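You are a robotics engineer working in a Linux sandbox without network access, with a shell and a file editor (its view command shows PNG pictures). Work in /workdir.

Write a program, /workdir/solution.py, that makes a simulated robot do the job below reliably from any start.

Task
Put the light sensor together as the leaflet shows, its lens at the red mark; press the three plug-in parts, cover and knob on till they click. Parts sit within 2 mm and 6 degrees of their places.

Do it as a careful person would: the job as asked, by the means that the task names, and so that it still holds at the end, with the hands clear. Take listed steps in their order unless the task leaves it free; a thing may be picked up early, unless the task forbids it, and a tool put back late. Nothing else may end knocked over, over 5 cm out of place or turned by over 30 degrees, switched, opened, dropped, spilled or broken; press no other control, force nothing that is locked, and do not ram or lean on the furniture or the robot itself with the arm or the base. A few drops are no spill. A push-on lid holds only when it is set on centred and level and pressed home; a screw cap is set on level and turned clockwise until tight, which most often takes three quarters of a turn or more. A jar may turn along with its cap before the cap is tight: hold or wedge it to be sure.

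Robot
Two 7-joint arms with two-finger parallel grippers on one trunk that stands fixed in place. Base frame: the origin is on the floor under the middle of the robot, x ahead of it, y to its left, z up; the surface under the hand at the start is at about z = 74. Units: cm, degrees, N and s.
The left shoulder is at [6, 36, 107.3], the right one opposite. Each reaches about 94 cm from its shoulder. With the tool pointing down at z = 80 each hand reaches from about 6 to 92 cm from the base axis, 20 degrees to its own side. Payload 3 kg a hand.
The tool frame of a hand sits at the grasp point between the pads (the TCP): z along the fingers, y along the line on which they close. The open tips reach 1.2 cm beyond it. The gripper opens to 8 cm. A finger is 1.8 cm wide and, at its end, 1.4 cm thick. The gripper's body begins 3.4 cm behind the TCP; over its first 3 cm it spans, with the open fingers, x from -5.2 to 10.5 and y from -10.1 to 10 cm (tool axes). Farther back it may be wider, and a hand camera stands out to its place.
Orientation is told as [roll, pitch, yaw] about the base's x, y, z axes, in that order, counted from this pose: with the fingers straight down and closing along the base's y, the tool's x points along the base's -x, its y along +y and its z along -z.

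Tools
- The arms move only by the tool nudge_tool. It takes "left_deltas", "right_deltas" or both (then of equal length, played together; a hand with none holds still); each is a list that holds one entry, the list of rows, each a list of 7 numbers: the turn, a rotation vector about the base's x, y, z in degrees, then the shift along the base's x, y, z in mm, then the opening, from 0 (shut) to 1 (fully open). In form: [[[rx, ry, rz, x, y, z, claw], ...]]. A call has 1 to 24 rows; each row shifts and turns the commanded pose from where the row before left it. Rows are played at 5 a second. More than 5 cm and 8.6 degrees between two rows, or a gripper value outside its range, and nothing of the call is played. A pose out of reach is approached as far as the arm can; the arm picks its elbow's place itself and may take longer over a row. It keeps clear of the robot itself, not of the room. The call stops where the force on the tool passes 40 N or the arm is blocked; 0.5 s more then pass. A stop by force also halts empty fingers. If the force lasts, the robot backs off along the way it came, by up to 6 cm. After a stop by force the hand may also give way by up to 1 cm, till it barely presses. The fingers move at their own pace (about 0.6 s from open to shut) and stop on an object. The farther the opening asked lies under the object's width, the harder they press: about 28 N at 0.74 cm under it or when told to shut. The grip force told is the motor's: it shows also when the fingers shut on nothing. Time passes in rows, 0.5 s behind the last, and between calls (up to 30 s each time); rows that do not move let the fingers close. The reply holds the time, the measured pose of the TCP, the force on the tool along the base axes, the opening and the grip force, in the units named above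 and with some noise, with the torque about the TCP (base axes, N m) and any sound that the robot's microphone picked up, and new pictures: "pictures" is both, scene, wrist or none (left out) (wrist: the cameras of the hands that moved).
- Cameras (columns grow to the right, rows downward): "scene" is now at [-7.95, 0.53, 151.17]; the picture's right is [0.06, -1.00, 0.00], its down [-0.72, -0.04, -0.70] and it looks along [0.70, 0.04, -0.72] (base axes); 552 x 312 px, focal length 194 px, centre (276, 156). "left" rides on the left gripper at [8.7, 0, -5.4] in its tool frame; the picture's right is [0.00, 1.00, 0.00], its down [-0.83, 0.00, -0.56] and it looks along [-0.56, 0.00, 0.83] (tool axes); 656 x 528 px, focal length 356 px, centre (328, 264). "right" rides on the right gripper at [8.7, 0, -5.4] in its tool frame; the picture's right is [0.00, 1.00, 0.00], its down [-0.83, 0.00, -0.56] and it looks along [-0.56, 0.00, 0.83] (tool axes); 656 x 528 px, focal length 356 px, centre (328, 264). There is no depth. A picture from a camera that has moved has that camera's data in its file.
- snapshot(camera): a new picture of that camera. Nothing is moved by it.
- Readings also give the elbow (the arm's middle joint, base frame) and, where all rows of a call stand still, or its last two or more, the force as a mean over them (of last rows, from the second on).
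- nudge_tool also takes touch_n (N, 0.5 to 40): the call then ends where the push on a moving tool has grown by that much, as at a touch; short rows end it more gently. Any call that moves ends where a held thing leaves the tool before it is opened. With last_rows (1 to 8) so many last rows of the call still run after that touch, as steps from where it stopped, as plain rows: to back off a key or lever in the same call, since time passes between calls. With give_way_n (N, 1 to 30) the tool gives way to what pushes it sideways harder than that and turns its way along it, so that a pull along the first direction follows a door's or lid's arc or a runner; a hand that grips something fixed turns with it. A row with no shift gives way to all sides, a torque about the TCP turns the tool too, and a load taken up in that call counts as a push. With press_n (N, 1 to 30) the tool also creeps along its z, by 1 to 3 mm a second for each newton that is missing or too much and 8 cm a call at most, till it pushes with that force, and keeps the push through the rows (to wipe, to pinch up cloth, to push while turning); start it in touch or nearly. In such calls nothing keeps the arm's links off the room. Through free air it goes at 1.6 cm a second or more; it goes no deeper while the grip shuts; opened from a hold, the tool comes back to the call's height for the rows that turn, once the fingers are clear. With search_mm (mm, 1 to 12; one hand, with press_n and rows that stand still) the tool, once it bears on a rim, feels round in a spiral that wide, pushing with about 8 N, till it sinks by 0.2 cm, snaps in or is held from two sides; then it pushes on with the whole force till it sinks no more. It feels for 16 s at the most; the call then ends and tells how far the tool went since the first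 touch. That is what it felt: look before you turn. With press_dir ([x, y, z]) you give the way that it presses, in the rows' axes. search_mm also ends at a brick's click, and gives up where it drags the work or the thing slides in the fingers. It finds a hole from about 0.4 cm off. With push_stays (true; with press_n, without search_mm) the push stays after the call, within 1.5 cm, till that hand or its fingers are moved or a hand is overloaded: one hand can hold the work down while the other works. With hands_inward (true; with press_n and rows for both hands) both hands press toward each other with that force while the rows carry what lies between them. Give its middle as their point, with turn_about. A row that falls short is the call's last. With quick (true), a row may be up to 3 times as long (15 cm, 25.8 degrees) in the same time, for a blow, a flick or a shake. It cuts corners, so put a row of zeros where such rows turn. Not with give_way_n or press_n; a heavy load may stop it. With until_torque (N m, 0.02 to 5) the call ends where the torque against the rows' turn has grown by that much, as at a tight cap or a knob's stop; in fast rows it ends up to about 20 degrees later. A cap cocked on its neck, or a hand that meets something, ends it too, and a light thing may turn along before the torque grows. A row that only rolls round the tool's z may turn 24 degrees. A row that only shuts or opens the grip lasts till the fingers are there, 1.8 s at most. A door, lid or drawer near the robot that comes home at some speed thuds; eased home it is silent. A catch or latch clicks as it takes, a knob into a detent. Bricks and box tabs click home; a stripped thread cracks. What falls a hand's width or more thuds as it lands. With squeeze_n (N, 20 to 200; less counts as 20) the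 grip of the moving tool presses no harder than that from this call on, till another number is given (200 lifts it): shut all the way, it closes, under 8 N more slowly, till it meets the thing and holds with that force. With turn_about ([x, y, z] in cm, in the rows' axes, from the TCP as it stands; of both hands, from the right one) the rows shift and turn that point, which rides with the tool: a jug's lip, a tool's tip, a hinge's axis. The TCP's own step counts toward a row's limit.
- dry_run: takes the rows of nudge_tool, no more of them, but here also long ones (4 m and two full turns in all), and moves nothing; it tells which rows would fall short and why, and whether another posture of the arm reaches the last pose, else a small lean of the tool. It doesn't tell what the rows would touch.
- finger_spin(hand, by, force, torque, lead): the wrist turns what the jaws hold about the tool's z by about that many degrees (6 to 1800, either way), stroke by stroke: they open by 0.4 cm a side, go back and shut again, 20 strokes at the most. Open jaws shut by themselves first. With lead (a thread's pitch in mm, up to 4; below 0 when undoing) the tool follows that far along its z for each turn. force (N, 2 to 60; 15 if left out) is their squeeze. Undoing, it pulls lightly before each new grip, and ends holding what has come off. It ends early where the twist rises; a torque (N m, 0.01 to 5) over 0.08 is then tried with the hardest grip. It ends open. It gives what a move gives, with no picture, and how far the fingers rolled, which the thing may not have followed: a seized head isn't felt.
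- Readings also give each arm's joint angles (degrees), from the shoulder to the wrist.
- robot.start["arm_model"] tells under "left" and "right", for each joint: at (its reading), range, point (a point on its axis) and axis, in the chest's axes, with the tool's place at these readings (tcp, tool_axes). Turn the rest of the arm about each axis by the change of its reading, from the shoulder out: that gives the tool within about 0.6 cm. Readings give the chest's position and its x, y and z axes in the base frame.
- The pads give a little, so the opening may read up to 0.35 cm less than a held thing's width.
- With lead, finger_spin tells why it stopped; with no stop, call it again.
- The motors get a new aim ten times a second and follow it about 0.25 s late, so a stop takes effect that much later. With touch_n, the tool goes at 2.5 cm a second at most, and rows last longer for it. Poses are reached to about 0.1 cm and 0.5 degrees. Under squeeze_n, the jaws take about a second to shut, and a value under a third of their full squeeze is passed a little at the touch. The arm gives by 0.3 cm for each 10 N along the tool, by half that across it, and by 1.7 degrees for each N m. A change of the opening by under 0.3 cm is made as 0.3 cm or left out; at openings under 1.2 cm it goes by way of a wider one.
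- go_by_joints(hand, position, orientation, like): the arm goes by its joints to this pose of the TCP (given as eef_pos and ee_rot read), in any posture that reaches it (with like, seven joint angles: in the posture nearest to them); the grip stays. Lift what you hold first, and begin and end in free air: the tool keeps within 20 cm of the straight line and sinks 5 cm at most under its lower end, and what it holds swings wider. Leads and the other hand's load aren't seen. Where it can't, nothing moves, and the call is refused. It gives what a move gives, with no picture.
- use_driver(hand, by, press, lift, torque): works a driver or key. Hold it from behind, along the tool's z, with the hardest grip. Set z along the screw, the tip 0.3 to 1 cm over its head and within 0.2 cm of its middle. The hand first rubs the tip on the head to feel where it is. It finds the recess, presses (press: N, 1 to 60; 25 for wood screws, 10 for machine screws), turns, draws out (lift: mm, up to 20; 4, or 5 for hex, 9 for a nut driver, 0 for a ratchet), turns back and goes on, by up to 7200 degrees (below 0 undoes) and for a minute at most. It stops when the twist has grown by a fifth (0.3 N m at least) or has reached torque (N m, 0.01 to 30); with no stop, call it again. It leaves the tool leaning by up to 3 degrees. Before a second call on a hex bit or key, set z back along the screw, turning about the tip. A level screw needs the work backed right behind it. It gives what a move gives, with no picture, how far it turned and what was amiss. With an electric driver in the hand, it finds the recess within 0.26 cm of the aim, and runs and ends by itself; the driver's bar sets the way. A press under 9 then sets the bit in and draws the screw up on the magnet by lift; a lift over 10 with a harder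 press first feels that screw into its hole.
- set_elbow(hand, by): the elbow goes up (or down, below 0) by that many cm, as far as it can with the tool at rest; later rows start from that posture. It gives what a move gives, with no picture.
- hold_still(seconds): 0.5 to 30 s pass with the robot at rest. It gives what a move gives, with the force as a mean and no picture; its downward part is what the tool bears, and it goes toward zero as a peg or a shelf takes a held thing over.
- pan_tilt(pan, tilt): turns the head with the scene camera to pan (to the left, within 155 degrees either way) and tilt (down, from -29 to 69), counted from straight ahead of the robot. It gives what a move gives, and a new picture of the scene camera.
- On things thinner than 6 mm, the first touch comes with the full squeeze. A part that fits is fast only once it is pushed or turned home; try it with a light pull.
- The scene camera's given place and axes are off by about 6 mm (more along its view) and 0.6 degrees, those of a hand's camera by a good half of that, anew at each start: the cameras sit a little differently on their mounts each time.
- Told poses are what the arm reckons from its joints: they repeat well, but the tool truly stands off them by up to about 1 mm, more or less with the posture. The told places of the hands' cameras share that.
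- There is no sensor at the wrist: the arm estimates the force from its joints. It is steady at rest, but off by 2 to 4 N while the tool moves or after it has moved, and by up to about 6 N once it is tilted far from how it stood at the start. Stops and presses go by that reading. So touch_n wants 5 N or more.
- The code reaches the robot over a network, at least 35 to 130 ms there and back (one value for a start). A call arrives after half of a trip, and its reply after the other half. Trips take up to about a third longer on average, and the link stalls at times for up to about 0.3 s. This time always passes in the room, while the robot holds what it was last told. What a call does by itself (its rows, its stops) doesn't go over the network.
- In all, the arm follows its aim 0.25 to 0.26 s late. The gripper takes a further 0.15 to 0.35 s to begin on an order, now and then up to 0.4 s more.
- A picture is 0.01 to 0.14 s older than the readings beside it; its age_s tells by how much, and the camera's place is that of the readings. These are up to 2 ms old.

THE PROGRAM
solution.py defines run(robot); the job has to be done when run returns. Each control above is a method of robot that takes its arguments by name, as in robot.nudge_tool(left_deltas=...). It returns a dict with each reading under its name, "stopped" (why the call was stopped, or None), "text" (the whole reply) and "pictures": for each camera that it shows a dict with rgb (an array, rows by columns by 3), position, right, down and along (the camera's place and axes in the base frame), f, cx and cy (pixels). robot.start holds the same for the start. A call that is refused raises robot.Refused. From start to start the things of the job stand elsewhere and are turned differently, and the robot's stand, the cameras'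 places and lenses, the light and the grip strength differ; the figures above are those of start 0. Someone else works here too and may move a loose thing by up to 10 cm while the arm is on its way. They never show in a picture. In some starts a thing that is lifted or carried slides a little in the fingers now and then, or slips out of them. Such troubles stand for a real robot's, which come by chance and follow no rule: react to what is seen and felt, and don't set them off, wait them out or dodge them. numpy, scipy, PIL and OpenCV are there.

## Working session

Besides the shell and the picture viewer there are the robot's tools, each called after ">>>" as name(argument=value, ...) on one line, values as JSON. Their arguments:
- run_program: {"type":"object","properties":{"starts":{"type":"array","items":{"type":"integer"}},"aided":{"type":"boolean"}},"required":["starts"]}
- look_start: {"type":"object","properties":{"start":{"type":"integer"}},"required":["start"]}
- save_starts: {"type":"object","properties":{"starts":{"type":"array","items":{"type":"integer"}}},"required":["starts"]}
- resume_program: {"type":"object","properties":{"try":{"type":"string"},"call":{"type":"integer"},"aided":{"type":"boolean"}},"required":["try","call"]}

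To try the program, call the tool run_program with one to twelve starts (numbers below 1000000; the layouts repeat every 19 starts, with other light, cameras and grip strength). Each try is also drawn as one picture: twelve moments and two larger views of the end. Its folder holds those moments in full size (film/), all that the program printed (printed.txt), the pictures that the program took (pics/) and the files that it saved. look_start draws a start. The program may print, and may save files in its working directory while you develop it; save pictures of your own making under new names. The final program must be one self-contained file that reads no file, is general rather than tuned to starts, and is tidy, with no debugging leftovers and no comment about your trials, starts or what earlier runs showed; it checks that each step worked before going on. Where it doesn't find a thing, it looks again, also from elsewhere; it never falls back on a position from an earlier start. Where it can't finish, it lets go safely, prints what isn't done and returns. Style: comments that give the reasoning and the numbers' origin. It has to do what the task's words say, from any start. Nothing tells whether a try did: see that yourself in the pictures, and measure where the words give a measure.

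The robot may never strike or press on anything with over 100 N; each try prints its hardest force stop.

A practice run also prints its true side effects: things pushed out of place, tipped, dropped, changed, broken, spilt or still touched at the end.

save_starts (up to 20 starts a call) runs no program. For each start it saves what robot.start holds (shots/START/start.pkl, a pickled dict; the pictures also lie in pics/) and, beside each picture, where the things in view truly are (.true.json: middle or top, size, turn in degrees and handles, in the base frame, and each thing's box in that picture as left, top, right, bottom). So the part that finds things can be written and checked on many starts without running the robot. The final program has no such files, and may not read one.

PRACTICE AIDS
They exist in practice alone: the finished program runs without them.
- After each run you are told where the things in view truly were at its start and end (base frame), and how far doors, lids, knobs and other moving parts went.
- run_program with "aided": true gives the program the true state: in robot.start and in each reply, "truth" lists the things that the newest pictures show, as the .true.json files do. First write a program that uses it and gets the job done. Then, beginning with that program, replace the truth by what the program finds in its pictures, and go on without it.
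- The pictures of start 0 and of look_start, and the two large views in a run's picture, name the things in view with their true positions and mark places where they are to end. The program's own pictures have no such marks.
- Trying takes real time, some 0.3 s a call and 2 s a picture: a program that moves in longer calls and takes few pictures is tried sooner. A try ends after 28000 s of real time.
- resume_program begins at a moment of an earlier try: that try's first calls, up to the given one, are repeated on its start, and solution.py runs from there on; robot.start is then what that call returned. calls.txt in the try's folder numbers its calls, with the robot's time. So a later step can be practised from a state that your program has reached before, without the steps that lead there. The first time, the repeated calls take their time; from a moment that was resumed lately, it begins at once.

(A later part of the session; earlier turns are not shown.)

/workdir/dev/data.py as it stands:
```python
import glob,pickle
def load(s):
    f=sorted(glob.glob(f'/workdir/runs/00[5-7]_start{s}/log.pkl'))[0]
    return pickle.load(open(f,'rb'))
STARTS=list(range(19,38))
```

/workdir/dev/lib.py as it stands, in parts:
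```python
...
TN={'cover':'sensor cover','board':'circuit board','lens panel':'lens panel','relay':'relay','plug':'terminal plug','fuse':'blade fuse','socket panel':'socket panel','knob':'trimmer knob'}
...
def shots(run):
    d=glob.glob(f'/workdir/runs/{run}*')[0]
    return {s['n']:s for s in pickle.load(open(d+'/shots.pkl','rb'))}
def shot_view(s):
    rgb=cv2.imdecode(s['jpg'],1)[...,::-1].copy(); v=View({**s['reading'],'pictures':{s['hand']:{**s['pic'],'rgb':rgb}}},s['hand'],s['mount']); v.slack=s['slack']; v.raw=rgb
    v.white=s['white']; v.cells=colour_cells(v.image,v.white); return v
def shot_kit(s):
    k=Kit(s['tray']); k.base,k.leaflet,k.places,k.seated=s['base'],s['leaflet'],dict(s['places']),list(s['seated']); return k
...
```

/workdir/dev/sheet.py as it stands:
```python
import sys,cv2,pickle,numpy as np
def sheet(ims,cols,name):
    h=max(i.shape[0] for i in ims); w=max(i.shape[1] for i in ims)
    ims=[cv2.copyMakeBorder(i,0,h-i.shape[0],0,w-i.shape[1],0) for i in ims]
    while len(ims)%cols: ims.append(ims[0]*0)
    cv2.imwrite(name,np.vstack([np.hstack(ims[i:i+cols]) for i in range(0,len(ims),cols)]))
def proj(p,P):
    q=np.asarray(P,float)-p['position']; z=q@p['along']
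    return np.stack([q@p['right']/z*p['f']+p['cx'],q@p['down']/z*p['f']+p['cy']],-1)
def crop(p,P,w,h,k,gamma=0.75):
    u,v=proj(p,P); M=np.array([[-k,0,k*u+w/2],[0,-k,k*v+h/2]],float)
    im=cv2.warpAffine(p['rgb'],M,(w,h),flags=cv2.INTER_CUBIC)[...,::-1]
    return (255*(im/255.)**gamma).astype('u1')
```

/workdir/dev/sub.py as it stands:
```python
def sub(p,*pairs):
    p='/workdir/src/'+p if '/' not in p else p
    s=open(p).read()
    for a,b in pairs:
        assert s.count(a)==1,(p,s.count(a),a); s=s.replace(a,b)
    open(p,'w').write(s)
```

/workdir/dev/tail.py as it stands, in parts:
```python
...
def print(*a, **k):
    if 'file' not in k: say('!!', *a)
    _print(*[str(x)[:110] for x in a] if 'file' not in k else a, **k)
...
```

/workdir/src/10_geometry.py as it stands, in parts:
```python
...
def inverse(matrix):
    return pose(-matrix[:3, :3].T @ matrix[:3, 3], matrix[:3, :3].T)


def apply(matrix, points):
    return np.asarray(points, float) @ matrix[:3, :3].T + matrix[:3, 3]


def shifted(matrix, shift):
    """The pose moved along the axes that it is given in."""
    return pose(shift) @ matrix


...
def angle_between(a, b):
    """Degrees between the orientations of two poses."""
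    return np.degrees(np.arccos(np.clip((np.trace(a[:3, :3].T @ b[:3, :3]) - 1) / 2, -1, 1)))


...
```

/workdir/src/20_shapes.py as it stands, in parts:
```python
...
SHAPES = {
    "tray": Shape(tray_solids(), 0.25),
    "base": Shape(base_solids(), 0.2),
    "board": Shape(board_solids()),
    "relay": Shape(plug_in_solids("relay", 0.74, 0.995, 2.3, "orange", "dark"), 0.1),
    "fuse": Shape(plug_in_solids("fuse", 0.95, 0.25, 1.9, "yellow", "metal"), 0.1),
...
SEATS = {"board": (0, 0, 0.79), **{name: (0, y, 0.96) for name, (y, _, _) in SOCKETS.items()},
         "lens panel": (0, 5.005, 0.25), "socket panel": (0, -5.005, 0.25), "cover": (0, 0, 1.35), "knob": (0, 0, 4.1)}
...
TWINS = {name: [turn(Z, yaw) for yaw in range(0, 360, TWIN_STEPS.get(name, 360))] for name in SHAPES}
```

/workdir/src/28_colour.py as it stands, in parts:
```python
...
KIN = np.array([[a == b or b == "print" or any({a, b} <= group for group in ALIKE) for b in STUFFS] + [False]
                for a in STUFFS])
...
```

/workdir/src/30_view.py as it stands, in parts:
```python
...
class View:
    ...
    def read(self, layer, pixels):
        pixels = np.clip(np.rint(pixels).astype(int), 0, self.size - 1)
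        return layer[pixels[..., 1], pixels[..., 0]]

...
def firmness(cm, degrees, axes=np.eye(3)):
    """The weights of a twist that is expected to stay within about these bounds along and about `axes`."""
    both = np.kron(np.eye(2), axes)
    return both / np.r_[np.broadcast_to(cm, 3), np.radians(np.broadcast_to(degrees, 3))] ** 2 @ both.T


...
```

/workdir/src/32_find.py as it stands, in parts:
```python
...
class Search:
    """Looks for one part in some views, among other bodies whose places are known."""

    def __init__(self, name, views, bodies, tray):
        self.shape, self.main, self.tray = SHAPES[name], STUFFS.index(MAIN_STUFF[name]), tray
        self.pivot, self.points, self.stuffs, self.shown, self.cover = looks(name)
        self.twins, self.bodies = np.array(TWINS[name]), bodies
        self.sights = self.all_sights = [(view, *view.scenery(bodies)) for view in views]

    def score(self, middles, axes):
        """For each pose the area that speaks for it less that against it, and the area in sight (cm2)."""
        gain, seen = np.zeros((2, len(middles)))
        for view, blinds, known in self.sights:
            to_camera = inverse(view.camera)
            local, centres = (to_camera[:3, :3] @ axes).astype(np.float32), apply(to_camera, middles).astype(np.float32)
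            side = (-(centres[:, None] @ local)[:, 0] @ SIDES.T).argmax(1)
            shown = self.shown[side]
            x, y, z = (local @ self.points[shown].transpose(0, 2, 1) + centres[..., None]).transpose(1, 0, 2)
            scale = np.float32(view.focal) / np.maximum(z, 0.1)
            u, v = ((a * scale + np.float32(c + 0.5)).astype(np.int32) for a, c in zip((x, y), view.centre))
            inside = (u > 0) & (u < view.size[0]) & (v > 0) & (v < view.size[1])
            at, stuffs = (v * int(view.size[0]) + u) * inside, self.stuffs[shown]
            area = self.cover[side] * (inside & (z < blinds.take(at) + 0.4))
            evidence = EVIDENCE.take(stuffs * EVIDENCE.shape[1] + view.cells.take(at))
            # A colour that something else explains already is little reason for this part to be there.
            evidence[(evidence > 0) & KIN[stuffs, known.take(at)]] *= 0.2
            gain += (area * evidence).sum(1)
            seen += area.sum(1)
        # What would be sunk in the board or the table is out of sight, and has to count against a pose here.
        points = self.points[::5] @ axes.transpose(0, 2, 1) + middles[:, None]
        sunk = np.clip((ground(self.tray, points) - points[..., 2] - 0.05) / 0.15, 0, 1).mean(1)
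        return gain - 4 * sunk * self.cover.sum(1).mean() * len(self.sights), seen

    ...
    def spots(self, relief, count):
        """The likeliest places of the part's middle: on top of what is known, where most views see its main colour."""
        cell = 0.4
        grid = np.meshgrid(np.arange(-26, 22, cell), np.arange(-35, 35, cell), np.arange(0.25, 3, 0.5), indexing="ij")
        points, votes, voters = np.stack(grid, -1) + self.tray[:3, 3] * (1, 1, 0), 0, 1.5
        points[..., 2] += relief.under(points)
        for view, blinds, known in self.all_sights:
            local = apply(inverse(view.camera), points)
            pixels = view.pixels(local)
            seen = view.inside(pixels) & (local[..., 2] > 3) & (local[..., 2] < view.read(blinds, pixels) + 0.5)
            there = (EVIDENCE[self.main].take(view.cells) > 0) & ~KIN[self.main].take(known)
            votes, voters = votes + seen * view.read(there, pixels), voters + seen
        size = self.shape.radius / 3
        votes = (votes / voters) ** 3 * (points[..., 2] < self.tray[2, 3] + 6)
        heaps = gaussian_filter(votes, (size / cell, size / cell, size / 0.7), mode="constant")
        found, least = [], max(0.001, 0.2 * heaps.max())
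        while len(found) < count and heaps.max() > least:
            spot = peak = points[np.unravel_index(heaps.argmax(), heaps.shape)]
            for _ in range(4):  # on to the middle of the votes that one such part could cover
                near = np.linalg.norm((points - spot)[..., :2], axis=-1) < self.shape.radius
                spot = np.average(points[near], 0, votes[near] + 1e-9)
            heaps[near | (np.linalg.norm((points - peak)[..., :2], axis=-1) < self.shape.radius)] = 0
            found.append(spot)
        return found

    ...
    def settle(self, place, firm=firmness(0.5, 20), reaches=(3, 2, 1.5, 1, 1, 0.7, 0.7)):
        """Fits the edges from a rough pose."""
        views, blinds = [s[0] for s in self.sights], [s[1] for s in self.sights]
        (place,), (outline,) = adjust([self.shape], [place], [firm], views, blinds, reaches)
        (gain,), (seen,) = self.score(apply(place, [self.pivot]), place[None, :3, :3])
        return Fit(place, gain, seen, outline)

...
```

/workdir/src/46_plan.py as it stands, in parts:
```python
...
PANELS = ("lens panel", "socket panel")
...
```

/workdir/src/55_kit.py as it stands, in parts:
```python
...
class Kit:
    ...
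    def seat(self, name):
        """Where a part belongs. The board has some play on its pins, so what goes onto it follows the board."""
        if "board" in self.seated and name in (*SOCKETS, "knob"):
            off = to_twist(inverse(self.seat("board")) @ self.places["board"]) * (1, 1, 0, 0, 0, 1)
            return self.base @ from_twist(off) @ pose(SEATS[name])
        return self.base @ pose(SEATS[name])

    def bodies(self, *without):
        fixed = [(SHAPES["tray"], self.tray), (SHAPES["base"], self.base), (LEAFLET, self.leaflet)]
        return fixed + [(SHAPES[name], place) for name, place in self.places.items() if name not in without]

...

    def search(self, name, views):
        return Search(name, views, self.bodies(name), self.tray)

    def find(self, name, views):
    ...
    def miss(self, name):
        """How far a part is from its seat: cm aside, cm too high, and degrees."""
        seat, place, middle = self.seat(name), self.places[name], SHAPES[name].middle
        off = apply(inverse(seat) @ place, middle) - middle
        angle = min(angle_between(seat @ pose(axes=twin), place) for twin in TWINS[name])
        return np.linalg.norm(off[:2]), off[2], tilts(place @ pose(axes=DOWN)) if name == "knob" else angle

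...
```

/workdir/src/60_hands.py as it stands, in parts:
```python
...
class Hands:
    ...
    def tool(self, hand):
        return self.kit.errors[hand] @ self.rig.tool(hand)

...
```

```bash
cd /workdir; cat dev/tail.py dev/lib.py dev/v.py dev/mk.sh dev/sub.py
```

```text
# ---- development logging
import pickle, time, traceback
np.set_printoptions(precision=2, suppress=True, linewidth=200)
LOG = open('log.txt', 'w'); DBG = dict(rig=None, n=0, pics=0, kit=None, t0=time.process_time()); SHOTS = []
def say(*a):
    print(f"{DBG['n']:3d}", *a, file=LOG, flush=True)
def tw(T): return np.r_[T[:3, 3], Rotation.from_matrix(T[:3, :3]).as_rotvec(degrees=True)]
def wrap(cls, name, before=None, after=None):
    f = getattr(cls, name)
    def g(self, *a, **k):
        if before: before(self, *a, **k)
        r = f(self, *a, **k)
        if after: after(self, r, *a, **k)
        return r
    setattr(cls, name, g)
def _call(self, r, control, **k):
    DBG['n'] += 1; DBG['rig'] = self; n = self.now; DBG['F'] = max(DBG.get('F', 0), n['left_force'][2], n['right_force'][2])
    snd = [l for l in n['text'].split('\n') if 'heard' in l or 'short' in l]
    if snd or (r and 'as much as was asked' not in r): say('  CALL', control, (r or '')[:150], str(snd)[:200])
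wrap(Rig, 'call', after=_call)
wrap(Rig, 'probe', before=lambda s, h, sh, f, step=0: DBG.update(p0=s.tool(h)), after=lambda s, r, h, sh, f, step=0: say(f'  probe {h} {np.linalg.norm(sh):.2f} F{f} left {r:.2f} drift', np.cross((s.tool(h) - DBG['p0'])[:3, 3], unit(sh)), 'stop' if s.now['stopped'] else '', s.now[h + '_force']))
wrap(Rig, 'push', before=lambda s, h, w: DBG.update(p0=s.tool(h)), after=lambda s, r, h, w: say(f'  push {h} way {w:.2f} {r} moved', (s.tool(h) - DBG['p0'])[:3, 3], 'maxF', DBG.pop('F', 0), s.now[h + '_force']))
def _reach(s, r, h, p):
    DBG['n'] += 1
    if not r: say('  NOREACH', h, tw(p[-1]), s.joints(h))
wrap(Rig, 'in_reach', after=_reach)
wrap(Rig, 'grip', after=lambda s, r, h, o: say(f'  grip {h} {o:.2f} -> {s.opening(h)} {s.now[h + "_grip_force"]}N') if o == 0 else None)
def _see(self, v, reading, hand):
    DBG['pics'] += 1; v.number = DBG['n']
    SHOTS.append(dict(n=DBG['n'], hand=hand, jpg=cv2.imencode('.jpg', reading['pictures'][hand]['rgb'][..., ::-1], [1, 95])[1], pic={k: x for k, x in reading['pictures'][hand].items() if k != 'rgb'},
                      reading={k: x for k, x in reading.items() if k not in ('pictures', 'text')}, mount=v.mount, slack=v.slack, white=v.white, places=dict(self.places), seated=list(self.seated),
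                      held=self.held and (self.held.name, self.held.hand, self.held.grasp.copy()), tray=self.tray, base=self.base, leaflet=self.leaflet))
wrap(Kit, 'see', after=_see)
def _settle(self, r, *a, **k): DBG['fit'] = r
wrap(Search, 'settle', after=_settle)
def _alikes(self, r, *a): DBG['alikes'] = ' '.join(f'{f.colour:.2f}/{f.outline:.2f}/{f.merit() / r[0].merit():.2f}' for f in r[:2])
wrap(Search, 'look_alikes', after=_alikes)
def fs(): f = DBG['fit']; return f'fit {f.gain:.1f}/{f.colour:.2f}/{f.outline:.2f}'
TN = {'cover':'sensor cover','board':'circuit board','plug':'terminal plug','fuse':'blade fuse','knob':'trimmer knob'}
def true(name):
    for t in DBG['rig'].now.get('truth') or []:
        if t['name'] == TN.get(name, name): return t
def where(kit, name):
    if name not in kit.places: return None
    t = true(name); m = kit.middle(name)
    return f"{m} t{tilts(kit.places[name] @ pose(axes=DOWN)):.0f}" + (f" (err {m - t['centre']} t{t.get('tilt', 0):.0f})" if t and 'centre' in t else '')
wrap(Kit, 'find', after=lambda s, r, name, views: say('find', name, where(s, name), DBG.pop('alikes', '')))
wrap(Kit, 'refit', after=lambda s, r, name, views: say('refit', name, r, where(s, name), DBG.pop('alikes', ''), np.array(s.miss(name)) if s.miss(name)[0] < 1 else ''))
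def _hold(self, r, name, grasp, view):
    say('  hold', name, tw(inverse(squared(grasp)) @ r['tool']), f"c{grip_cost(name, np.array([r]))[0][0]:.2f}", view.openings[view.source], *([f"err {apply(view.tool @ inverse(r['tool']), SHAPES[name].middle) - t['centre']}"] if (t := true(name)) and 'centre' in t else []))
    if SHOTS: SHOTS[-1]['held'] = (name, view.source, r.copy())
wrap(Kit, 'measure_hold', after=_hold)
wrap(Kit, 'calibrate', after=lambda s, r, v: (say('cal', tw(s.tray), tw(inverse(s.tray) @ s.base), tw(s.leaflet)), DBG.update(kit=s)))
def gd(name, g): return f"{'xyz'[np.abs(g['clamp'][:3, 1]).argmax()]}{g['width']:.1f} c{grip_cost(name, np.array([g]))[0][0]:.2f} g{g['gap']:.2f} s{g['short']:.2f}"
wrap(Planner, 'route', after=lambda s, r, name, *a, **k: say('route', name, r and (f"{r.cost:.2f} {r.hand} {gd(name, r.grasp)} > {gd(name, r.final)} t{tilts(r.final['tool']):.0f}" + ('' if r.meeting is None else ' H'))))
for _m in ('pick', 'hand_over', 'insert', 'put_down', 'press_home', 'survey', 'install', 'hunt', 'lay_out'):
    wrap(Assembler, _m, before=lambda s, *a, _m=_m, **k: say(_m.upper(), *[x for x in a if isinstance(x, str)]))
wrap(Rig, 'repose', after=lambda s, r, h, t, j: say('  repose', h, j, s.joints(h) - j) if np.abs(s.joints(h) - j).max() > 8 else None)
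wrap(Kit, 'has_gone', after=lambda s, r, name, v: say('gone', name, fs()) if r else None)
wrap(Assembler, 'slide_onto', before=lambda s, h, n, p, g: say('  onto', h, n, fs(), gd(n, g), 'vague' * int(g['vague'])))
_print = print
def print(*a, **k):
    if 'file' not in k: say('!!', *a)
    _print(*[str(x)[:110] for x in a] if 'file' not in k else a, **k)
_run = run
def run(robot):
    try:
        _run(robot)
    except Exception:
        say(traceback.format_exc()); raise
    finally:
        say('END pics', DBG['pics'], 'cpu', round(time.process_time() - DBG['t0']))
        pickle.dump(SHOTS, open('shots.pkl', 'wb'))
import sys,glob,time,pickle,os; sys.path.insert(0,'/workdir/dev')
for f in sorted(glob.glob('/workdir/src/*.py')): exec(compile(open(f).read(),f,'exec'))
from data import *
from sheet import sheet
np.set_printoptions(precision=3,suppress=True,linewidth=200)
def mkview(p):
    v=View({**p['reading'],'pictures':{p['cam']:p}},p['cam']); v.tag=p['tag']; v.raw=p['rgb']; v.reading=p['reading']
    return v
def truth(log):
    t={}
    for p in log:
        for x in p['reading'].get('truth',[]): t[x['name']]=x
    return t
def overlay(v,bodies,centre=None,w=656,h=528,k=1,blinds=None,gamma=.7,rad=1.):
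    u=v.centre if centre is None else v.project(np.array([centre]))[0]; M=np.array([[-k,0,k*u[0]+w/2],[0,-k,k*u[1]+h/2]])
    im=cv2.warpAffine(v.raw,M,(w,h),flags=cv2.INTER_CUBIC)[...,::-1]; im=(255*(im/255.)**gamma).astype('u1')
    if blinds is None: blinds=np.full(v.size[::-1],1e4)
    for sh,T in bodies:
        P,_,o=v.edges(sh,T,blinds)
        for p,s in zip(v.pixels(P)@M[:,:2].T+M[:,2],o): cv2.circle(im,tuple((p*8).astype(int)),int(8*rad),(255,0,255) if s else (0,255,255),-1,cv2.LINE_AA,3)
    return im
def scene(s):
    log=load(s); vs=[mkview(p) for p in log[3:]]; c=pickle.load(open('/workdir/dev/cal.pkl','rb'))[s]
    for v,(m,k) in zip(vs,c['cams']): v.mount,v.slack=m,k
    return log,vs,c['T'],c['B']
TN={'cover':'sensor cover','board':'circuit board','lens panel':'lens panel','relay':'relay','plug':'terminal plug','fuse':'blade fuse','socket panel':'socket panel','knob':'trimmer knob'}
def vs_truth(name,P,t):
    m=apply(P,SHAPES[name].middle); tilt=np.degrees(np.arccos(np.clip(P[2,2],-1,1)))
    return m-t['centre'],tilt-t.get('tilt',0)
PAL=np.array([dict(tray=(170,200,215),table=(255,200,120),grey=(150,150,150),metal=(190,170,190),white=(255,255,255),dark=(0,0,0),slate=(70,70,70),hole=(60,0,60),red=(0,0,255),orange=(0,130,255),yellow=(0,220,220),green=(0,220,0),board=(0,100,0),blue=(200,0,0))[k] for k in STUFFS[:-1]],'u1')
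def classmap(v):
    E=EVIDENCE.copy(); E[STUFFS.index('hole')]=-2; return PAL[E.argmax(0)][v.cells][...,::-1]
def shots(run):
    d=glob.glob(f'/workdir/runs/{run}*')[0]
    return {s['n']:s for s in pickle.load(open(d+'/shots.pkl','rb'))}
def shot_view(s):
    rgb=cv2.imdecode(s['jpg'],1)[...,::-1].copy(); v=View({**s['reading'],'pictures':{s['hand']:{**s['pic'],'rgb':rgb}}},s['hand'],s['mount']); v.slack=s['slack']; v.raw=rgb
    v.white=s['white']; v.cells=colour_cells(v.image,v.white); return v
def shot_kit(s):
    k=Kit(s['tray']); k.base,k.leaflet,k.places,k.seated=s['base'],s['leaflet'],dict(s['places']),list(s['seated']); return k
def shot_bodies(s,v):
    b=shot_kit(s).bodies()
    if s['held']:
        n,h,g=s['held']; b.append((SHAPES[n],(v.tool if h==v.source else v.tools[h])@inverse(g['tool'])))
    return b
# v.py RUN [zK] [r] [@part] n n n ... : overlays of logged pictures (n: the last picture up to that call); zoomed on the TCP or a part
from lib import *
S=shots(sys.argv[1]); ims=[]; k=1; raw=False; at=None
for a in sys.argv[2:]:
    if a[0]=='z': k=float(a[1:]); continue
    if a=='r': raw=not raw; continue
    if a[0]=='@': at=[n for n in list(TN)+['base'] if n.startswith(a[1:])][0] if a[1:] else None; continue
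    n,_,back=a.partition('-'); keys=[x for x in S if x<=int(n)]
    for n in keys[-int(back or 1):]:
        s=S[n]; v=shot_view(s); b=shot_bodies(s,v)
        c=None if k==1 else apply(v.tool,(0,0,1.5))
        if at: c=apply([p for sh,p in b if sh is SHAPES[at]][0],SHAPES[at].middle)
        im=overlay(v,[] if raw else b,c,w=560,h=440,k=k*(.85 if k==1 else 1),blinds=v.blinds(b),rad=.7 if k==1 else 1,gamma=.8)
        cv2.putText(im,str(n),(5,20),0,.7,(0,0,255),2); ims.append(im)
while len(ims)%3 and len(ims)>3: ims.append(ims[0]*0)
cv2.imwrite('/workdir/dev/o.png',np.vstack([np.hstack(ims[i:i+3]) for i in range(0,len(ims),3)]))
#!/bin/bash
cat /workdir/src/*.py "$@" > /workdir/solution.py
def sub(p,*pairs):
    p='/workdir/src/'+p if '/' not in p else p
    s=open(p).read()
    for a,b in pairs:
        assert s.count(a)==1,(p,s.count(a),a); s=s.replace(a,b)
    open(p,'w').write(s)
```

```bash
cd /workdir; awk '$1>=760 && $1<=900' runs/013_start31/log.txt | cut -c1-200; cd dev; python v.py 013_start31 z2.5 @sock 861-4 r 861-2
```

```text
765   probe left 1.08 F6 left 0.06 drift [0.02 0.04 0.  ]  [-0.4, 1.5, 0.7]
766   grip left 0.00 -> 0.49 29.1N
768 !! socket panel: the fingers didn't close on the socket panel as planned
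769   repose right [ -1.39  -1.28  -8.01 138.14  -0.26  43.13  -9.19] [-17.41   0.08  17.41  -0.04   0.76  -0.13  -0.41]
781 refit socket panel True [64.88 23.86 76.44] t5 (err [-0.12  0.06 -0.06] t4) 0.58/0.70/1.00 0.57/0.57/0.86 
781 route socket panel 0.49 left y0.3 c0.21 g0.50 s0.00 > y0.3 c0.21 g0.35 s0.17 t0
781 PICK socket panel left
782   repose right [ -1.39  -1.28  -8.01 138.14  -0.26  43.13  -9.19] [-17.41   0.08  17.31  -0.04   0.76  -0.13  -0.41]
786   onto left socket panel fit 20.4/0.57/0.71 y0.3 c0.21 g0.50 s0.00 
792   probe left 1.10 F6 left 0.03 drift [ 0.   -0.01 -0.  ]  [-0.6, 0.1, 0.9]
793   grip left 0.00 -> 0.49 28.8N
795 !! socket panel: the fingers didn't close on the socket panel as planned
796   repose right [ -1.39  -1.28  -8.01 138.14  -0.26  43.13  -9.19] [-17.41   0.08  17.31  -0.04   0.76  -0.13  -0.41]
808 refit socket panel True [64.88 23.86 76.45] t5 (err [-0.12  0.06 -0.05] t5) 0.59/0.71/1.00 0.57/0.59/0.88 
808 route socket panel 0.64 left y0.3 c0.32 g0.50 s0.00 > y0.3 c0.32 g0.35 s0.10 t15
808 PICK socket panel left
809   repose right [ -1.39  -1.28  -8.01 138.14  -0.26  43.13  -9.19] [-17.31   0.08  17.31  -0.04   0.76  -0.13  -0.41]
813   onto left socket panel fit 20.8/0.58/0.70 y0.3 c0.32 g0.50 s0.00 
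821   probe left 1.29 F6 left -0.03 drift [ 0.01 -0.06 -0.01]  [-0.9, 0.7, 1.2]
822   grip left 0.00 -> 0.23 28.7N
824   hold socket panel [ 0.05  0.01 -0.18  0.04  0.17 -0.01] c0.48 0.19 err [-0.1   0.03  0.05]
824 route socket panel 0.74 left y0.3 c0.48 g0.50 s0.00 > y0.3 c0.48 g0.35 s0.00 t15
824 INSERT
825   repose right [ -1.39  -1.28  -8.01 138.14  -0.26  43.13  -9.19] [-17.31   0.08  17.31  -0.04   0.76  -0.13  -0.41]
828   hold socket panel [ 0.01  0.01  0.01  0.15 -0.02 -0.27] c0.47 0.19 err [-0.07  0.1  -0.  ]
836   hold socket panel [ 0.02  0.01 -0.02  0.25  0.09 -0.31] c0.51 0.19 err [-0.08  0.1  -0.03]
845   probe left 3.88 F8 left 0.23 drift [-0.    0.02  0.  ]  [-2.2, 1.3, 6.7]
848   repose right [ -1.39  -1.28  -8.01 138.14  -0.26  43.13  -9.19] [-17.31   0.08  17.31  -0.04   0.76  -0.13  -0.41]
861 refit socket panel False [68.97 -1.59 76.75] t0 (err [-0.13  0.11 -0.05] t1) 0.09/0.24/1.00 0.09/0.25/1.00 [0. 0. 0.]
861 find socket panel [72.58 35.76 77.67] t90 (err [ 3.48 37.46  0.87] t1) 0.55/0.45/1.00 0.63/0.43/0.99
861 !! socket panel: the socket panel isn't where it was thought to be
862   repose right [ -1.39  -1.28  -8.01 138.14  -0.26  43.13  -9.19] [-17.21   0.08  17.21  -0.04   0.76  -0.13  -0.41]
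874 refit socket panel False [72.58 35.76 77.67] t90 (err [ 3.48 37.46  0.87] t1) -0.33/0.08/1.00 -0.34/0.08/1.02 
874 find socket panel None 0.00/0.00/nan 0.00/0.00/nan
874 !! socket panel: the socket panel isn't where it was thought to be
874 HUNT socket panel
874 SURVEY
875   repose right [ -1.39  -1.28  -8.01 138.14  -0.26  43.13  -9.19] [-17.21   0.08  17.21  -0.04   0.76  -0.13  -0.41]
891   repose left [ -6.1    1.84 -12.41 134.26   0.57  43.93 -18.92] [-15.9    0.06  15.81  -0.16  -0.47   0.27   0.42]
```

View /workdir/dev/o.png

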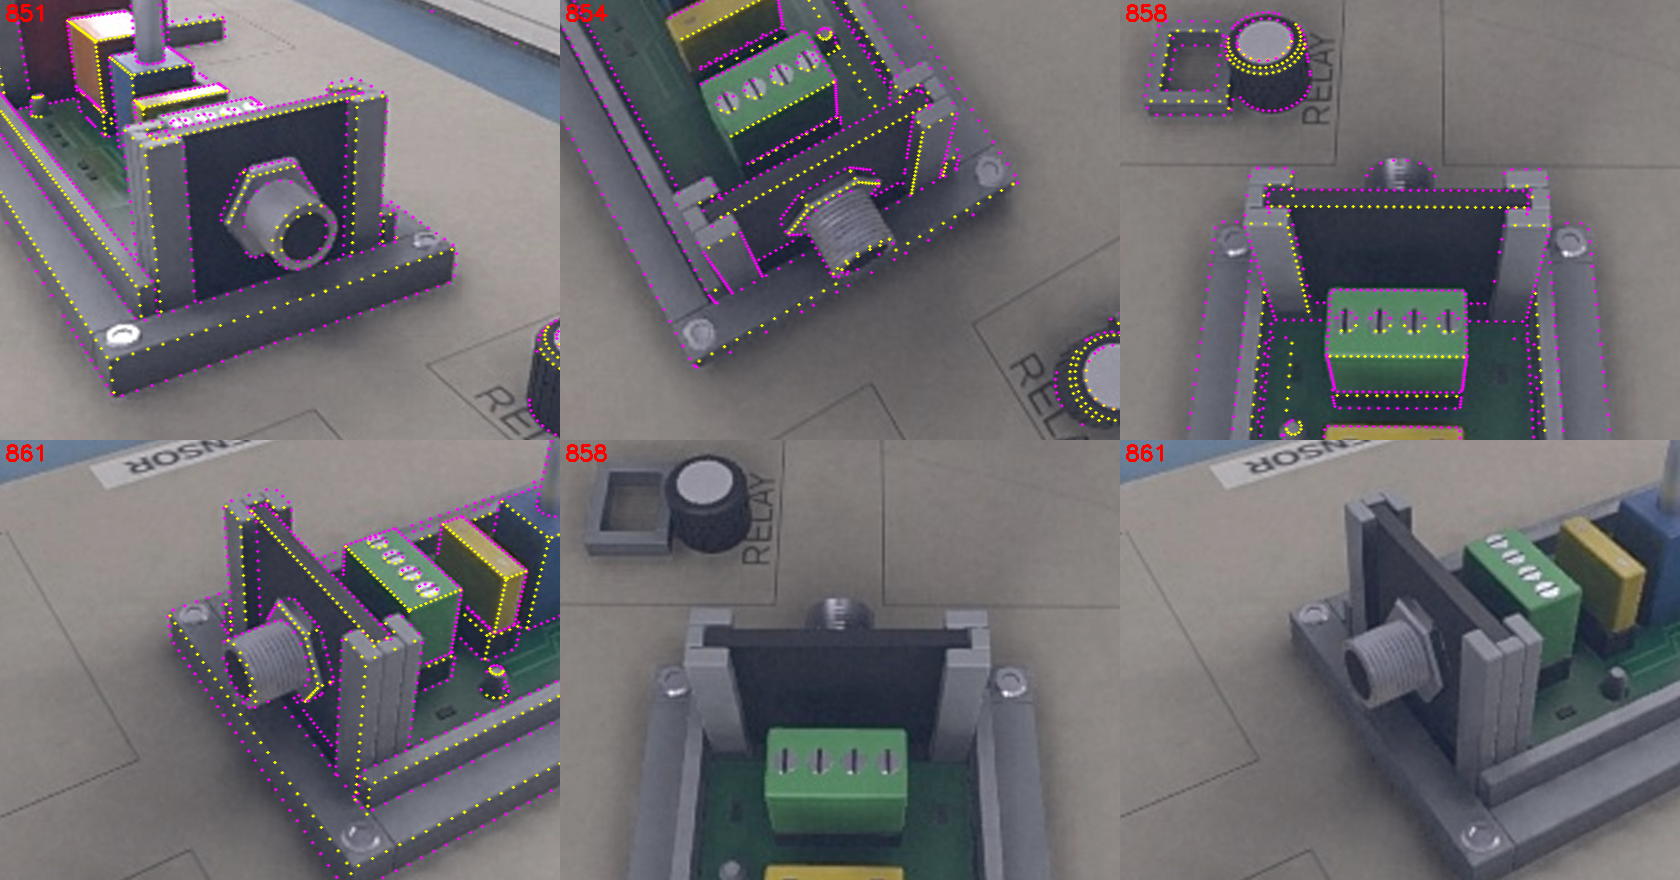

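```bash
cd /workdir; cat > /tmp/ed.py <<'E'
exec(open('/workdir/dev/sub.py').read())
sub('32_find.py',
('''    """Looks for one part in some views, among other bodies whose places are known."""

    def __init__(self, name, views, bodies, tray):
''','''    """Looks for one part in some views, among other bodies whose places are known.

    A colour that one of those explains already is little reason for the part to be there, so it
    counts for a fifth, unless the part is `expected` at that very place."""

    def __init__(self, name, views, bodies, tray, expected):
'''),
('''        self.twins, self.bodies = np.array(TWINS[name]), bodies
''','''        self.twins, self.explained = np.array(TWINS[name]), 1 if expected else 0.2
'''),
('''            # A colour that something else explains already is little reason for this part to be there.
            evidence[(evidence > 0) & KIN[stuffs, known.take(at)]] *= 0.2
''','''            evidence[(evidence > 0) & KIN[stuffs, known.take(at)]] *= self.explained
'''),
('np.arange(-35, 35, cell)','np.arange(-32, 32, cell)'))
sub('55_kit.py',
('''    def search(self, name, views):
        return Search(name, views, self.bodies(name), self.tray)
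''','''    def search(self, name, views, expected=False):
        return Search(name, views, self.bodies(name), self.tray, expected)
'''))
E
python /tmp/ed.py; cat > dev/c1.py <<'E'
# direct fits at the seat: present and absent
from lib import *
import re
for run in sys.argv[1:]:
    S=shots(run); seen=set(); keys=sorted(S)
    for l in open(glob.glob(f'/workdir/runs/{run}*')[0]+'/log.txt'):
        m=re.match(r' *(\d+) refit ([a-z ]+?) (True|False) .*\[[^\]]*\]$',l.strip())
        if not m or m[2] in seen or not re.search(r'/[\d.a-z]+ \[',l): continue
        n,name=int(m[1]),m[2]; seen.add(name)
        ks=[k for k in keys if k<=n][-(4 if name in PANELS else 3):]
        vs=[shot_view(S[k]) for k in ks]; kit=shot_kit(S[ks[-1]]); out=[]
        def fit(nm,P):
            s=kit.search(nm,vs,True); f=s.settle(P,firmness(0.15,3),(2,1.5,1,0.7,0.7)); kit.places[nm]=f.place
            return f"{f.colour:.2f}/{f.outline:.2f} {np.array(kit.miss(nm)).round(2)}"
        P=kit.places[name]
        print(run[4:],n,name[:6],m[3][0],fit(name,P),'| up.4',fit(name,shifted(P,.4*Z)),end=' | ')
        kit.places[name]=P; kit.seated.append(name)
        nx=list(SEATS)[list(SEATS).index(name)+1]
        if name=='plug': nx='socket panel'
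        print('absent',nx[:6],fit(nx,kit.seat(nx)))
E
cd dev; export OMP_NUM_THREADS=1; (python c1.py 013_start19 013_start22 013_start24 > /tmp/a.txt 2>&1 &  python c1.py 013_start25 013_start31 013_start32 >/tmp/b.txt 2>&1; wait); cat /tmp/a.txt /tmp/b.txt | sed 's/  */ /g'
```

```text
start19 88 board F 0.59/0.39 [0.02 0.01 0.45] | up.4 0.44/0.28 [0.04 0.43 0.44] | absent relay -0.96/0.23 [ 0.02 -0.06 2.64]
start19 240 relay T 0.71/0.67 [0.02 0.01 0.79] | up.4 0.48/0.23 [0.02 0.36 1.76] | absent fuse -1.00/0.27 [ 0.05 -0.09 3.74]
start19 550 fuse T 0.51/0.54 [0.01 0.04 0.39] | up.4 0.23/0.28 [0.03 0.34 1.17] | absent plug -0.77/0.27 [ 0.04 -0.05 0.45]
start19 641 plug T 0.83/0.50 [0.01 0.03 1.36] | up.4 0.60/0.24 [0.03 0.27 3.86] | absent socket -0.31/0.15 [0.05 0.09 2.06]
start22 83 board T 0.64/0.65 [0.03 0.01 0.26] | up.4 0.53/0.43 [0.02 0.31 0.91] | absent relay -0.95/0.44 [ 0.02 -0. 1.37]
start22 175 relay T 0.80/0.81 [0.01 0.01 0.72] | up.4 0.48/0.29 [0.02 0.4 1.3 ] | absent fuse -1.00/0.34 [0.05 0.06 1.29]
start22 557 fuse T 0.56/0.74 [0.06 0.05 0.38] | up.4 0.27/0.40 [0.05 0.33 1.53] | absent plug -0.78/0.34 [ 0.06 -0.04 4.31]
start22 644 plug T 0.86/0.58 [0.05 0.02 1.29] | up.4 0.58/0.31 [0.07 0.28 4.82] | absent socket -0.09/0.33 [0.03 0.09 0.55]
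start22 730 lens p T 0.32/0.68 [0.03 0.04 1.01] | up.4 0.16/0.40 [0.07 0.3 0.69] | absent socket -0.55/0.36 [0.06 0.03 0.26]
start22 955 socket F 0.39/0.62 [0.04 0.02 1.16] | up.4 0.15/0.24 [0.08 0.33 0.46] | absent cover -0.93/0.32 [ 0.01 -0.01 0.58]
start24 88 board T 0.66/0.61 [0.04 0.01 0.17] | up.4 0.52/0.41 [0.04 0.42 0.5 ] | absent relay -0.96/0.32 [ 0.03 -0.01 0.93]
start24 183 relay T 0.80/0.82 [0.09 0.02 1.07] | up.4 0.54/0.21 [0.02 0.35 1.69] | absent fuse -1.00/0.35 [ 0.03 -0.06 2.61]
start24 442 fuse T 0.59/0.65 [0.03 0.03 0.25] | up.4 0.35/0.37 [0.01 0.31 1.89] | absent plug -0.71/0.29 [ 0.03 -0.04 0.93]
start24 578 plug T 0.83/0.67 [0.06 0.02 0.67] | up.4 0.48/0.26 [0.06 0.32 2.53] | absent socket -0.10/0.23 [0.03 0.1 1.98]
start24 711 lens p T 0.20/0.66 [0.04 0.03 0.77] | up.4 0.06/0.26 [0.06 0.34 1.57] | absent socket -0.38/0.40 [0.06 0.02 1.29]
start24 938 socket F 0.37/0.69 [0.03 0.02 1.17] | up.4 0.17/0.25 [0.04 0.35 1.34] | absent cover -0.92/0.31 [ 0.04 -0.02 0.24]
start25 95 board T 0.64/0.64 [0.05 0. 0.26] | up.4 0.50/0.37 [0.05 0.36 0.89] | absent relay -1.00/0.42 [ 0.05 -0.01 2.08]
start25 177 relay T 0.80/0.69 [0.08 0.02 1.59] | up.4 0.54/0.28 [0.06 0.37 1.67] | absent fuse -1.00/0.22 [ 0.02 -0.04 1.6 ]
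start25 304 fuse T 0.42/0.64 [0.01 0.02 1.28] | up.4 0.28/0.36 [0.01 0.29 0.39] | absent plug -0.91/0.29 [ 0.02 -0.09 1.33]
start25 408 plug T 0.80/0.66 [0.07 0.03 1.18] | up.4 0.45/0.28 [0.08 0.35 2.86] | absent socket -0.30/0.23 [0.02 0.06 1.03]
start25 565 lens p F 0.14/0.56 [0.04 0.03 0.75] | up.4 -0.04/0.25 [0.04 0.32 2.91] | absent socket 0.05/0.20 [ 0.04 -0.1 1.49]
start25 1161 socket F 0.18/0.56 [ 0.03 -0.06 0.31] | up.4 0.01/0.25 [0.01 0.38 0.5 ] | absent cover -0.92/0.35 [ 0.07 -0.05 0.42]
start31 85 board T 0.60/0.58 [0.06 0.01 0.22] | up.4 0.43/0.37 [0.05 0.4 0.87] | absent relay -0.99/0.39 [ 0.05 -0.03 2.25]
start31 234 relay T 0.85/0.75 [0.04 0.02 0.97] | up.4 0.52/0.26 [0.03 0.39 1.48] | absent fuse -1.00/0.30 [0.03 0. 3.2 ]
start31 498 fuse T 0.53/0.69 [0.03 0.03 0.25] | up.4 0.41/0.38 [0.02 0.25 3.8 ] | absent plug -0.76/0.27 [ 0.01 -0.05 0.98]
start31 614 plug T 0.87/0.66 [0.03 0.01 0.1 ] | up.4 0.66/0.27 [0.02 0.22 0.78] | absent socket -0.14/0.32 [0.05 0.1 0.34]
start31 737 lens p T 0.32/0.66 [0.05 0.05 0.09] | up.4 0.13/0.33 [0.08 0.32 1.37] | absent socket -0.69/0.19 [ 0.05 -0.02 1.35]
start31 861 socket F 0.34/0.70 [0.02 0.01 0.48] | up.4 0.20/0.30 [0.07 0.38 0.81] | absent cover -0.94/0.33 [ 0.04 -0.02 0.55]
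start32 87 board T 0.62/0.59 [ 0.03 -0. 0.17] | up.4 0.45/0.41 [0.01 0.43 0.57] | absent relay -0.92/0.33 [ 0. -0.05 0.88]
start32 176 relay T 0.79/0.81 [0.07 0.01 0.82] | up.4 0.67/0.28 [0.02 0.2 2.17] | absent fuse -1.00/0.34 [ 0.04 -0.03 1.81]
start32 425 fuse T 0.57/0.70 [0.06 0.03 0.73] | up.4 0.43/0.36 [0.07 0.28 1.28] | absent plug -0.72/0.27 [ 0.03 -0.07 1.1 ]
start32 548 plug T 0.87/0.70 [0.05 0.03 1.01] | up.4 0.53/0.32 [0.03 0.31 3.47] | absent socket -0.35/0.27 [0.04 0.03 1.56]
start32 609 lens p T 0.30/0.59 [0.01 0.03 0.89] | up.4 0.10/0.30 [0.06 0.33 1.3 ] | absent socket -0.16/0.15 [ 0.06 -0.1 2.08]
start32 758 socket F 0.32/0.51 [ 0.01 -0.08 1.03] | up.4 0.05/0.22 [0.03 0.39 0.86] | absent cover -0.92/0.34 [ 0.01 -0.01 0.29]
```

```bash
cd /workdir; cat > dev/c2.py <<'E'
# handover fits
from lib import *
import re
for run in sys.argv[1:]:
    S=shots(run); keys=sorted(S)
    for i,k in enumerate(keys[:-2]):
        tri=[S[x] for x in keys[i:i+3]]
        if not all(s['held'] and s['held'][1]!=s['hand'] for s in tri): continue
        name,giver,g=tri[0]['held']; pv=shot_view(S[keys[i-1]]); place=pv.tool@inverse(g['tool'])
        vs=[shot_view(s) for s in tri]; kit=shot_kit(tri[-1]); s=kit.search(name,vs,True)
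        fits=[s.settle(st,firmness(0.15,2.5),(4,3,2,1.5,1,0.7,0.7)) for st in (place,shifted(place,-0.3*Z),shifted(place,np.array([.5,0,.5])))]
        t=[x for x in tri[-1]['reading'].get('truth',[]) if x['name']==TN[name]]
        print(run[4:],keys[i+2],name[:6],*[f"{f.gain:.1f}/{f.colour:.2f}/{f.outline:.2f} {np.linalg.norm(apply(f.place-place,SHAPES[name].middle)):.2f} {angle_between(f.place,place):.1f} |" for f in fits], (apply(fits[0].place,SHAPES[name].middle)-t[0]['centre']).round(2) if t else '')
E
cd dev; export OMP_NUM_THREADS=1; (python c2.py 013_start19 013_start22 013_start24 > /tmp/a.txt 2>&1 &  python c2.py 013_start25 013_start31 013_start32 >/tmp/b.txt 2>&1; wait); cat /tmp/a.txt /tmp/b.txt | sed 's/  */ /g'
```

```text
start19 189 relay 10.1/0.81/0.67 0.07 1.4 | 10.0/0.81/0.68 0.09 1.3 | 3.5/0.29/0.17 0.59 5.4 | [ 0.01 0. -0.04]
start19 435 fuse 3.0/0.31/0.67 0.04 0.9 | 1.6/0.16/0.33 0.21 2.4 | -2.3/-0.24/0.20 0.66 1.3 | [-0.05 -0.12 -0. ]
start19 451 fuse 2.7/0.28/0.69 0.01 1.0 | 0.8/0.09/0.35 0.20 2.2 | -2.5/-0.25/0.20 0.66 1.0 | [ 0. -0.08 -0.01]
start19 497 fuse 4.2/0.65/0.67 0.14 0.8 | 4.2/0.66/0.67 0.14 0.7 | -0.3/-0.07/0.23 0.68 12.6 | [-0.02 0.02 -0.06]
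start19 585 plug 9.9/0.75/0.63 0.11 0.6 | 5.2/0.40/0.28 0.25 2.3 | 0.1/0.01/0.10 0.65 4.1 | [-0.03 -0. -0.04]
start19 686 lens p 3.2/0.15/0.78 0.06 0.5 | -0.2/-0.01/0.48 0.10 5.1 | -1.5/-0.07/0.16 0.84 5.4 | [-0. -0.02 -0.05]
start19 702 lens p 6.6/0.22/0.78 0.08 0.2 | 6.6/0.22/0.78 0.08 0.2 | -0.1/-0.00/0.24 0.62 3.5 | [-0.03 -0.07 -0.03]
start22 118 relay 9.5/0.86/0.73 0.14 1.1 | 9.5/0.86/0.73 0.13 1.1 | 2.0/0.17/0.22 0.66 2.2 | [ 0.01 0.05 -0.05]
start22 286 fuse 4.0/0.41/0.69 0.12 0.3 | 3.1/0.34/0.37 0.13 6.2 | -2.2/-0.22/0.25 0.69 2.6 | [-0.08 -0.07 -0.02]
start22 301 fuse 4.1/0.43/0.67 0.16 0.4 | 3.6/0.39/0.56 0.12 5.3 | -2.1/-0.22/0.21 0.71 2.4 | [-0.06 -0.06 -0.03]
start22 350 fuse 0.9/0.37/0.34 0.27 4.6 | -3.3/-0.90/0.17 0.30 2.2 | 1.3/0.57/0.37 0.44 5.8 | [-0.07 0.39 -0.21]
start22 365 fuse 4.4/0.45/0.80 0.53 11.0 | 4.5/0.43/0.42 0.23 2.1 | -1.9/-0.18/0.26 0.61 2.6 | [-0.07 0.14 -0.01]
start22 414 fuse 4.1/0.43/0.73 0.23 0.6 | 3.5/0.39/0.52 0.15 6.8 | -2.3/-0.24/0.25 0.72 2.2 | [-0.06 -0.14 0.02]
start22 430 fuse 4.1/0.42/0.69 0.21 1.1 | 4.0/0.42/0.59 0.17 3.7 | -2.3/-0.23/0.22 0.71 2.9 | [-0.08 -0.07 -0.07]
start22 501 fuse 1.9/0.44/0.73 0.10 1.5 | 1.9/0.45/0.72 0.09 1.4 | 1.8/0.43/0.73 0.14 1.5 | [-0.03 -0.03 -0.06]
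start22 593 plug 9.5/0.72/0.64 0.24 0.6 | 9.2/0.71/0.63 0.22 3.7 | 0.6/0.04/0.22 0.67 1.2 | [-0.09 -0.16 0. ]
start22 681 lens p 7.1/0.63/0.74 0.12 0.8 | 7.0/0.63/0.74 0.11 0.8 | -3.8/-0.33/0.24 0.75 3.6 | [-0.04 0.02 0.03]
start22 769 socket -13.9/-0.45/0.64 0.06 4.4 | -14.5/-0.48/0.44 0.04 3.8 | -12.2/-0.44/0.23 0.71 2.5 | [-0.07 -0.02 -0.1 ]
start22 786 socket -17.7/-0.47/0.50 0.13 4.9 | -19.2/-0.51/0.45 0.17 4.9 | -16.4/-0.51/0.28 0.67 2.8 | [-0.08 -0.11 -0.11]
start22 835 socket 3.3/0.28/0.61 0.11 0.2 | 3.4/0.29/0.61 0.11 0.1 | -1.8/-0.16/0.20 0.73 2.6 | [-0.11 -0.06 -0.08]
start22 864 socket 2.8/0.25/0.60 0.17 0.5 | 2.8/0.25/0.59 0.16 0.3 | -0.9/-0.07/0.22 0.82 2.3 | [-0.08 -0.03 0.06]
start22 910 socket 4.1/0.35/0.59 0.10 0.2 | 4.1/0.34/0.54 0.09 0.4 | -1.0/-0.09/0.18 0.70 2.7 | [-0.07 -0.04 -0.06]
start24 129 relay 9.9/0.92/0.81 0.15 1.7 | 8.1/0.73/0.30 0.30 3.1 | 2.8/0.22/0.36 0.63 4.6 | [-0.09 0.04 0.01]
start24 259 fuse 3.3/0.34/0.69 0.28 0.8 | 3.0/0.33/0.55 0.23 5.0 | -2.7/-0.27/0.21 0.70 1.7 | [-0. -0.13 -0.08]
start24 305 fuse 2.9/0.32/0.69 0.18 0.2 | 3.2/0.37/0.68 0.19 1.0 | -3.3/-0.33/0.19 0.69 2.7 | [-0.01 -0.13 0. ]
start24 320 fuse 3.0/0.32/0.69 0.19 0.2 | 3.0/0.34/0.58 0.16 4.0 | -2.6/-0.26/0.25 0.67 3.9 | [-0.06 -0.1 -0.05]
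start24 366 fuse 4.1/0.40/0.72 0.15 0.4 | 4.1/0.40/0.72 0.15 0.4 | -2.0/-0.19/0.24 0.60 2.8 | [-0.07 -0.08 -0.03]
start24 383 fuse 1.2/0.28/0.75 0.11 1.5 | 1.2/0.29/0.74 0.13 1.4 | -0.3/-0.08/0.19 0.61 5.5 | [-0.06 0.09 -0.08]
start24 520 plug 10.1/0.76/0.77 0.15 0.6 | 4.8/0.37/0.38 0.26 0.8 | 1.8/0.13/0.20 0.60 10.9 | [-0.12 0.12 0.06]
start24 663 lens p 9.3/0.45/0.68 0.23 1.1 | 9.2/0.45/0.68 0.22 1.2 | 2.4/0.15/0.33 0.50 5.9 | [-0.08 -0.08 0.07]
start25 135 relay 10.0/0.90/0.76 0.07 1.5 | 10.0/0.90/0.76 0.06 1.6 | 0.1/0.01/0.21 0.75 2.7 | [-0.12 -0.04 -0.08]
start25 218 fuse 4.9/0.48/0.75 0.05 1.1 | 4.9/0.48/0.72 0.05 1.6 | -1.3/-0.12/0.26 0.69 0.9 | [-0.08 0.03 -0.1 ]
start25 235 fuse 1.7/0.38/0.57 0.14 0.9 | 2.5/0.65/0.48 0.06 4.0 | 1.5/0.32/0.57 0.26 0.7 | [-0.06 -0.08 0.08]
start25 336 plug 9.9/0.76/0.73 0.03 1.4 | 8.8/0.67/0.41 0.11 4.0 | 1.4/0.10/0.25 0.62 3.0 | [-0.06 0.02 -0.09]
start25 450 lens p 1.1/0.04/0.75 0.06 0.4 | -1.7/-0.06/0.68 0.14 4.1 | -5.1/-0.14/0.21 0.53 3.1 | [-0.13 -0.03 0.01]
start25 466 lens p 12.7/0.34/0.74 0.10 0.4 | 12.7/0.34/0.73 0.11 0.3 | 4.4/0.12/0.43 0.63 1.8 | [-0.14 -0.08 0.02]
start25 515 lens p 8.0/0.65/0.63 0.18 0.6 | 6.6/0.61/0.63 0.16 0.9 | -4.1/-0.35/0.20 0.82 2.4 | [-0.05 0.03 0.04]
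start25 902 socket 5.6/0.47/0.63 0.15 2.8 | 4.4/0.38/0.32 0.55 5.0 | -2.0/-0.18/0.28 0.64 3.2 | [-0.1 -0.02 -0.07]
start25 931 socket 3.6/0.35/0.66 0.19 2.5 | 5.2/0.41/0.44 0.42 7.1 | 0.6/0.05/0.28 0.64 2.2 | [-0.14 0.04 -0.1 ]
start25 999 socket 4.8/0.46/0.54 0.05 0.4 | 4.0/0.39/0.32 0.21 2.8 | -1.6/-0.13/0.13 0.66 2.6 | [-0.08 -0.01 -0.13]
start25 1027 socket 8.5/0.67/0.64 0.16 0.8 | 6.6/0.50/0.38 0.48 1.9 | 4.2/0.36/0.23 0.93 1.9 | [-0.11 -0.12 0.05]
start25 1091 socket 1.9/0.16/0.60 0.14 0.5 | 0.3/0.03/0.44 0.58 3.4 | -4.8/-0.36/0.25 0.76 1.3 | [-0.11 0.09 -0.1 ]
start31 178 relay 8.4/0.78/0.79 0.19 7.5 | 7.9/0.80/0.28 0.54 1.7 | 3.9/0.37/0.22 0.63 5.2 | [-0.07 0.01 -0.03]
start31 436 fuse 3.4/0.47/0.64 0.17 16.5 | 3.7/0.51/0.64 0.15 17.4 | 2.2/0.24/0.46 0.26 6.5 | [-0.11 0.01 -0.04]
start31 568 plug 9.3/0.71/0.68 0.25 1.7 | 6.1/0.47/0.36 0.22 1.6 | 0.7/0.05/0.22 0.73 3.3 | [-0.12 -0.1 -0.01]
start31 688 lens p 5.9/0.57/0.72 0.10 0.3 | 6.0/0.58/0.71 0.09 0.3 | -3.9/-0.34/0.22 0.77 2.9 | [-0.13 -0.06 0.05]
start32 126 relay 11.0/0.82/0.79 0.07 0.3 | 10.8/0.81/0.52 0.09 2.2 | 3.1/0.23/0.21 0.67 4.3 | [-0. 0. 0.02]
start32 214 fuse 4.0/0.39/0.74 0.23 10.3 | 2.5/0.25/0.32 0.30 7.0 | 0.3/0.03/0.26 0.51 5.8 | [-0.01 0.09 -0.03]
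start32 230 fuse 4.0/0.40/0.72 0.32 9.4 | 2.5/0.25/0.41 0.41 4.0 | -0.6/-0.06/0.26 0.56 9.3 | [-0.02 0.16 0.01]
start32 279 fuse 3.0/0.31/0.73 0.11 1.2 | 0.0/0.00/0.39 0.28 3.3 | -2.0/-0.20/0.26 0.63 3.1 | [-0.02 0.1 -0.06]
start32 295 fuse 3.1/0.32/0.77 0.11 1.1 | 1.0/0.11/0.36 0.27 2.7 | -2.1/-0.21/0.24 0.63 6.1 | [-0.01 0.17 -0. ]
start32 342 fuse 5.1/0.48/0.85 0.14 2.8 | 5.0/0.47/0.72 0.15 3.2 | -0.5/-0.04/0.37 0.55 2.1 | [ 0.02 0.05 -0.11]
start32 359 fuse 2.8/0.75/0.69 0.14 1.7 | 2.9/0.79/0.63 0.14 3.5 | 1.6/0.44/0.26 0.49 2.4 | [ 0.02 0.08 -0.14]
start32 497 plug 9.3/0.71/0.75 0.08 0.4 | 5.1/0.38/0.41 0.24 4.2 | 1.5/0.12/0.26 0.71 1.6 | [-0.04 0.04 -0.1 ]
start32 703 socket 2.9/0.24/0.72 0.25 1.1 | 1.4/0.10/0.39 0.39 3.5 | -4.3/-0.37/0.25 0.73 2.0 | [-0.08 0.16 -0.01]
start32 720 socket 4.7/0.42/0.64 0.28 0.6 | 5.4/0.46/0.62 0.27 1.2 | 1.5/0.13/0.31 0.84 2.2 | [-0.09 0.11 -0.12]
```

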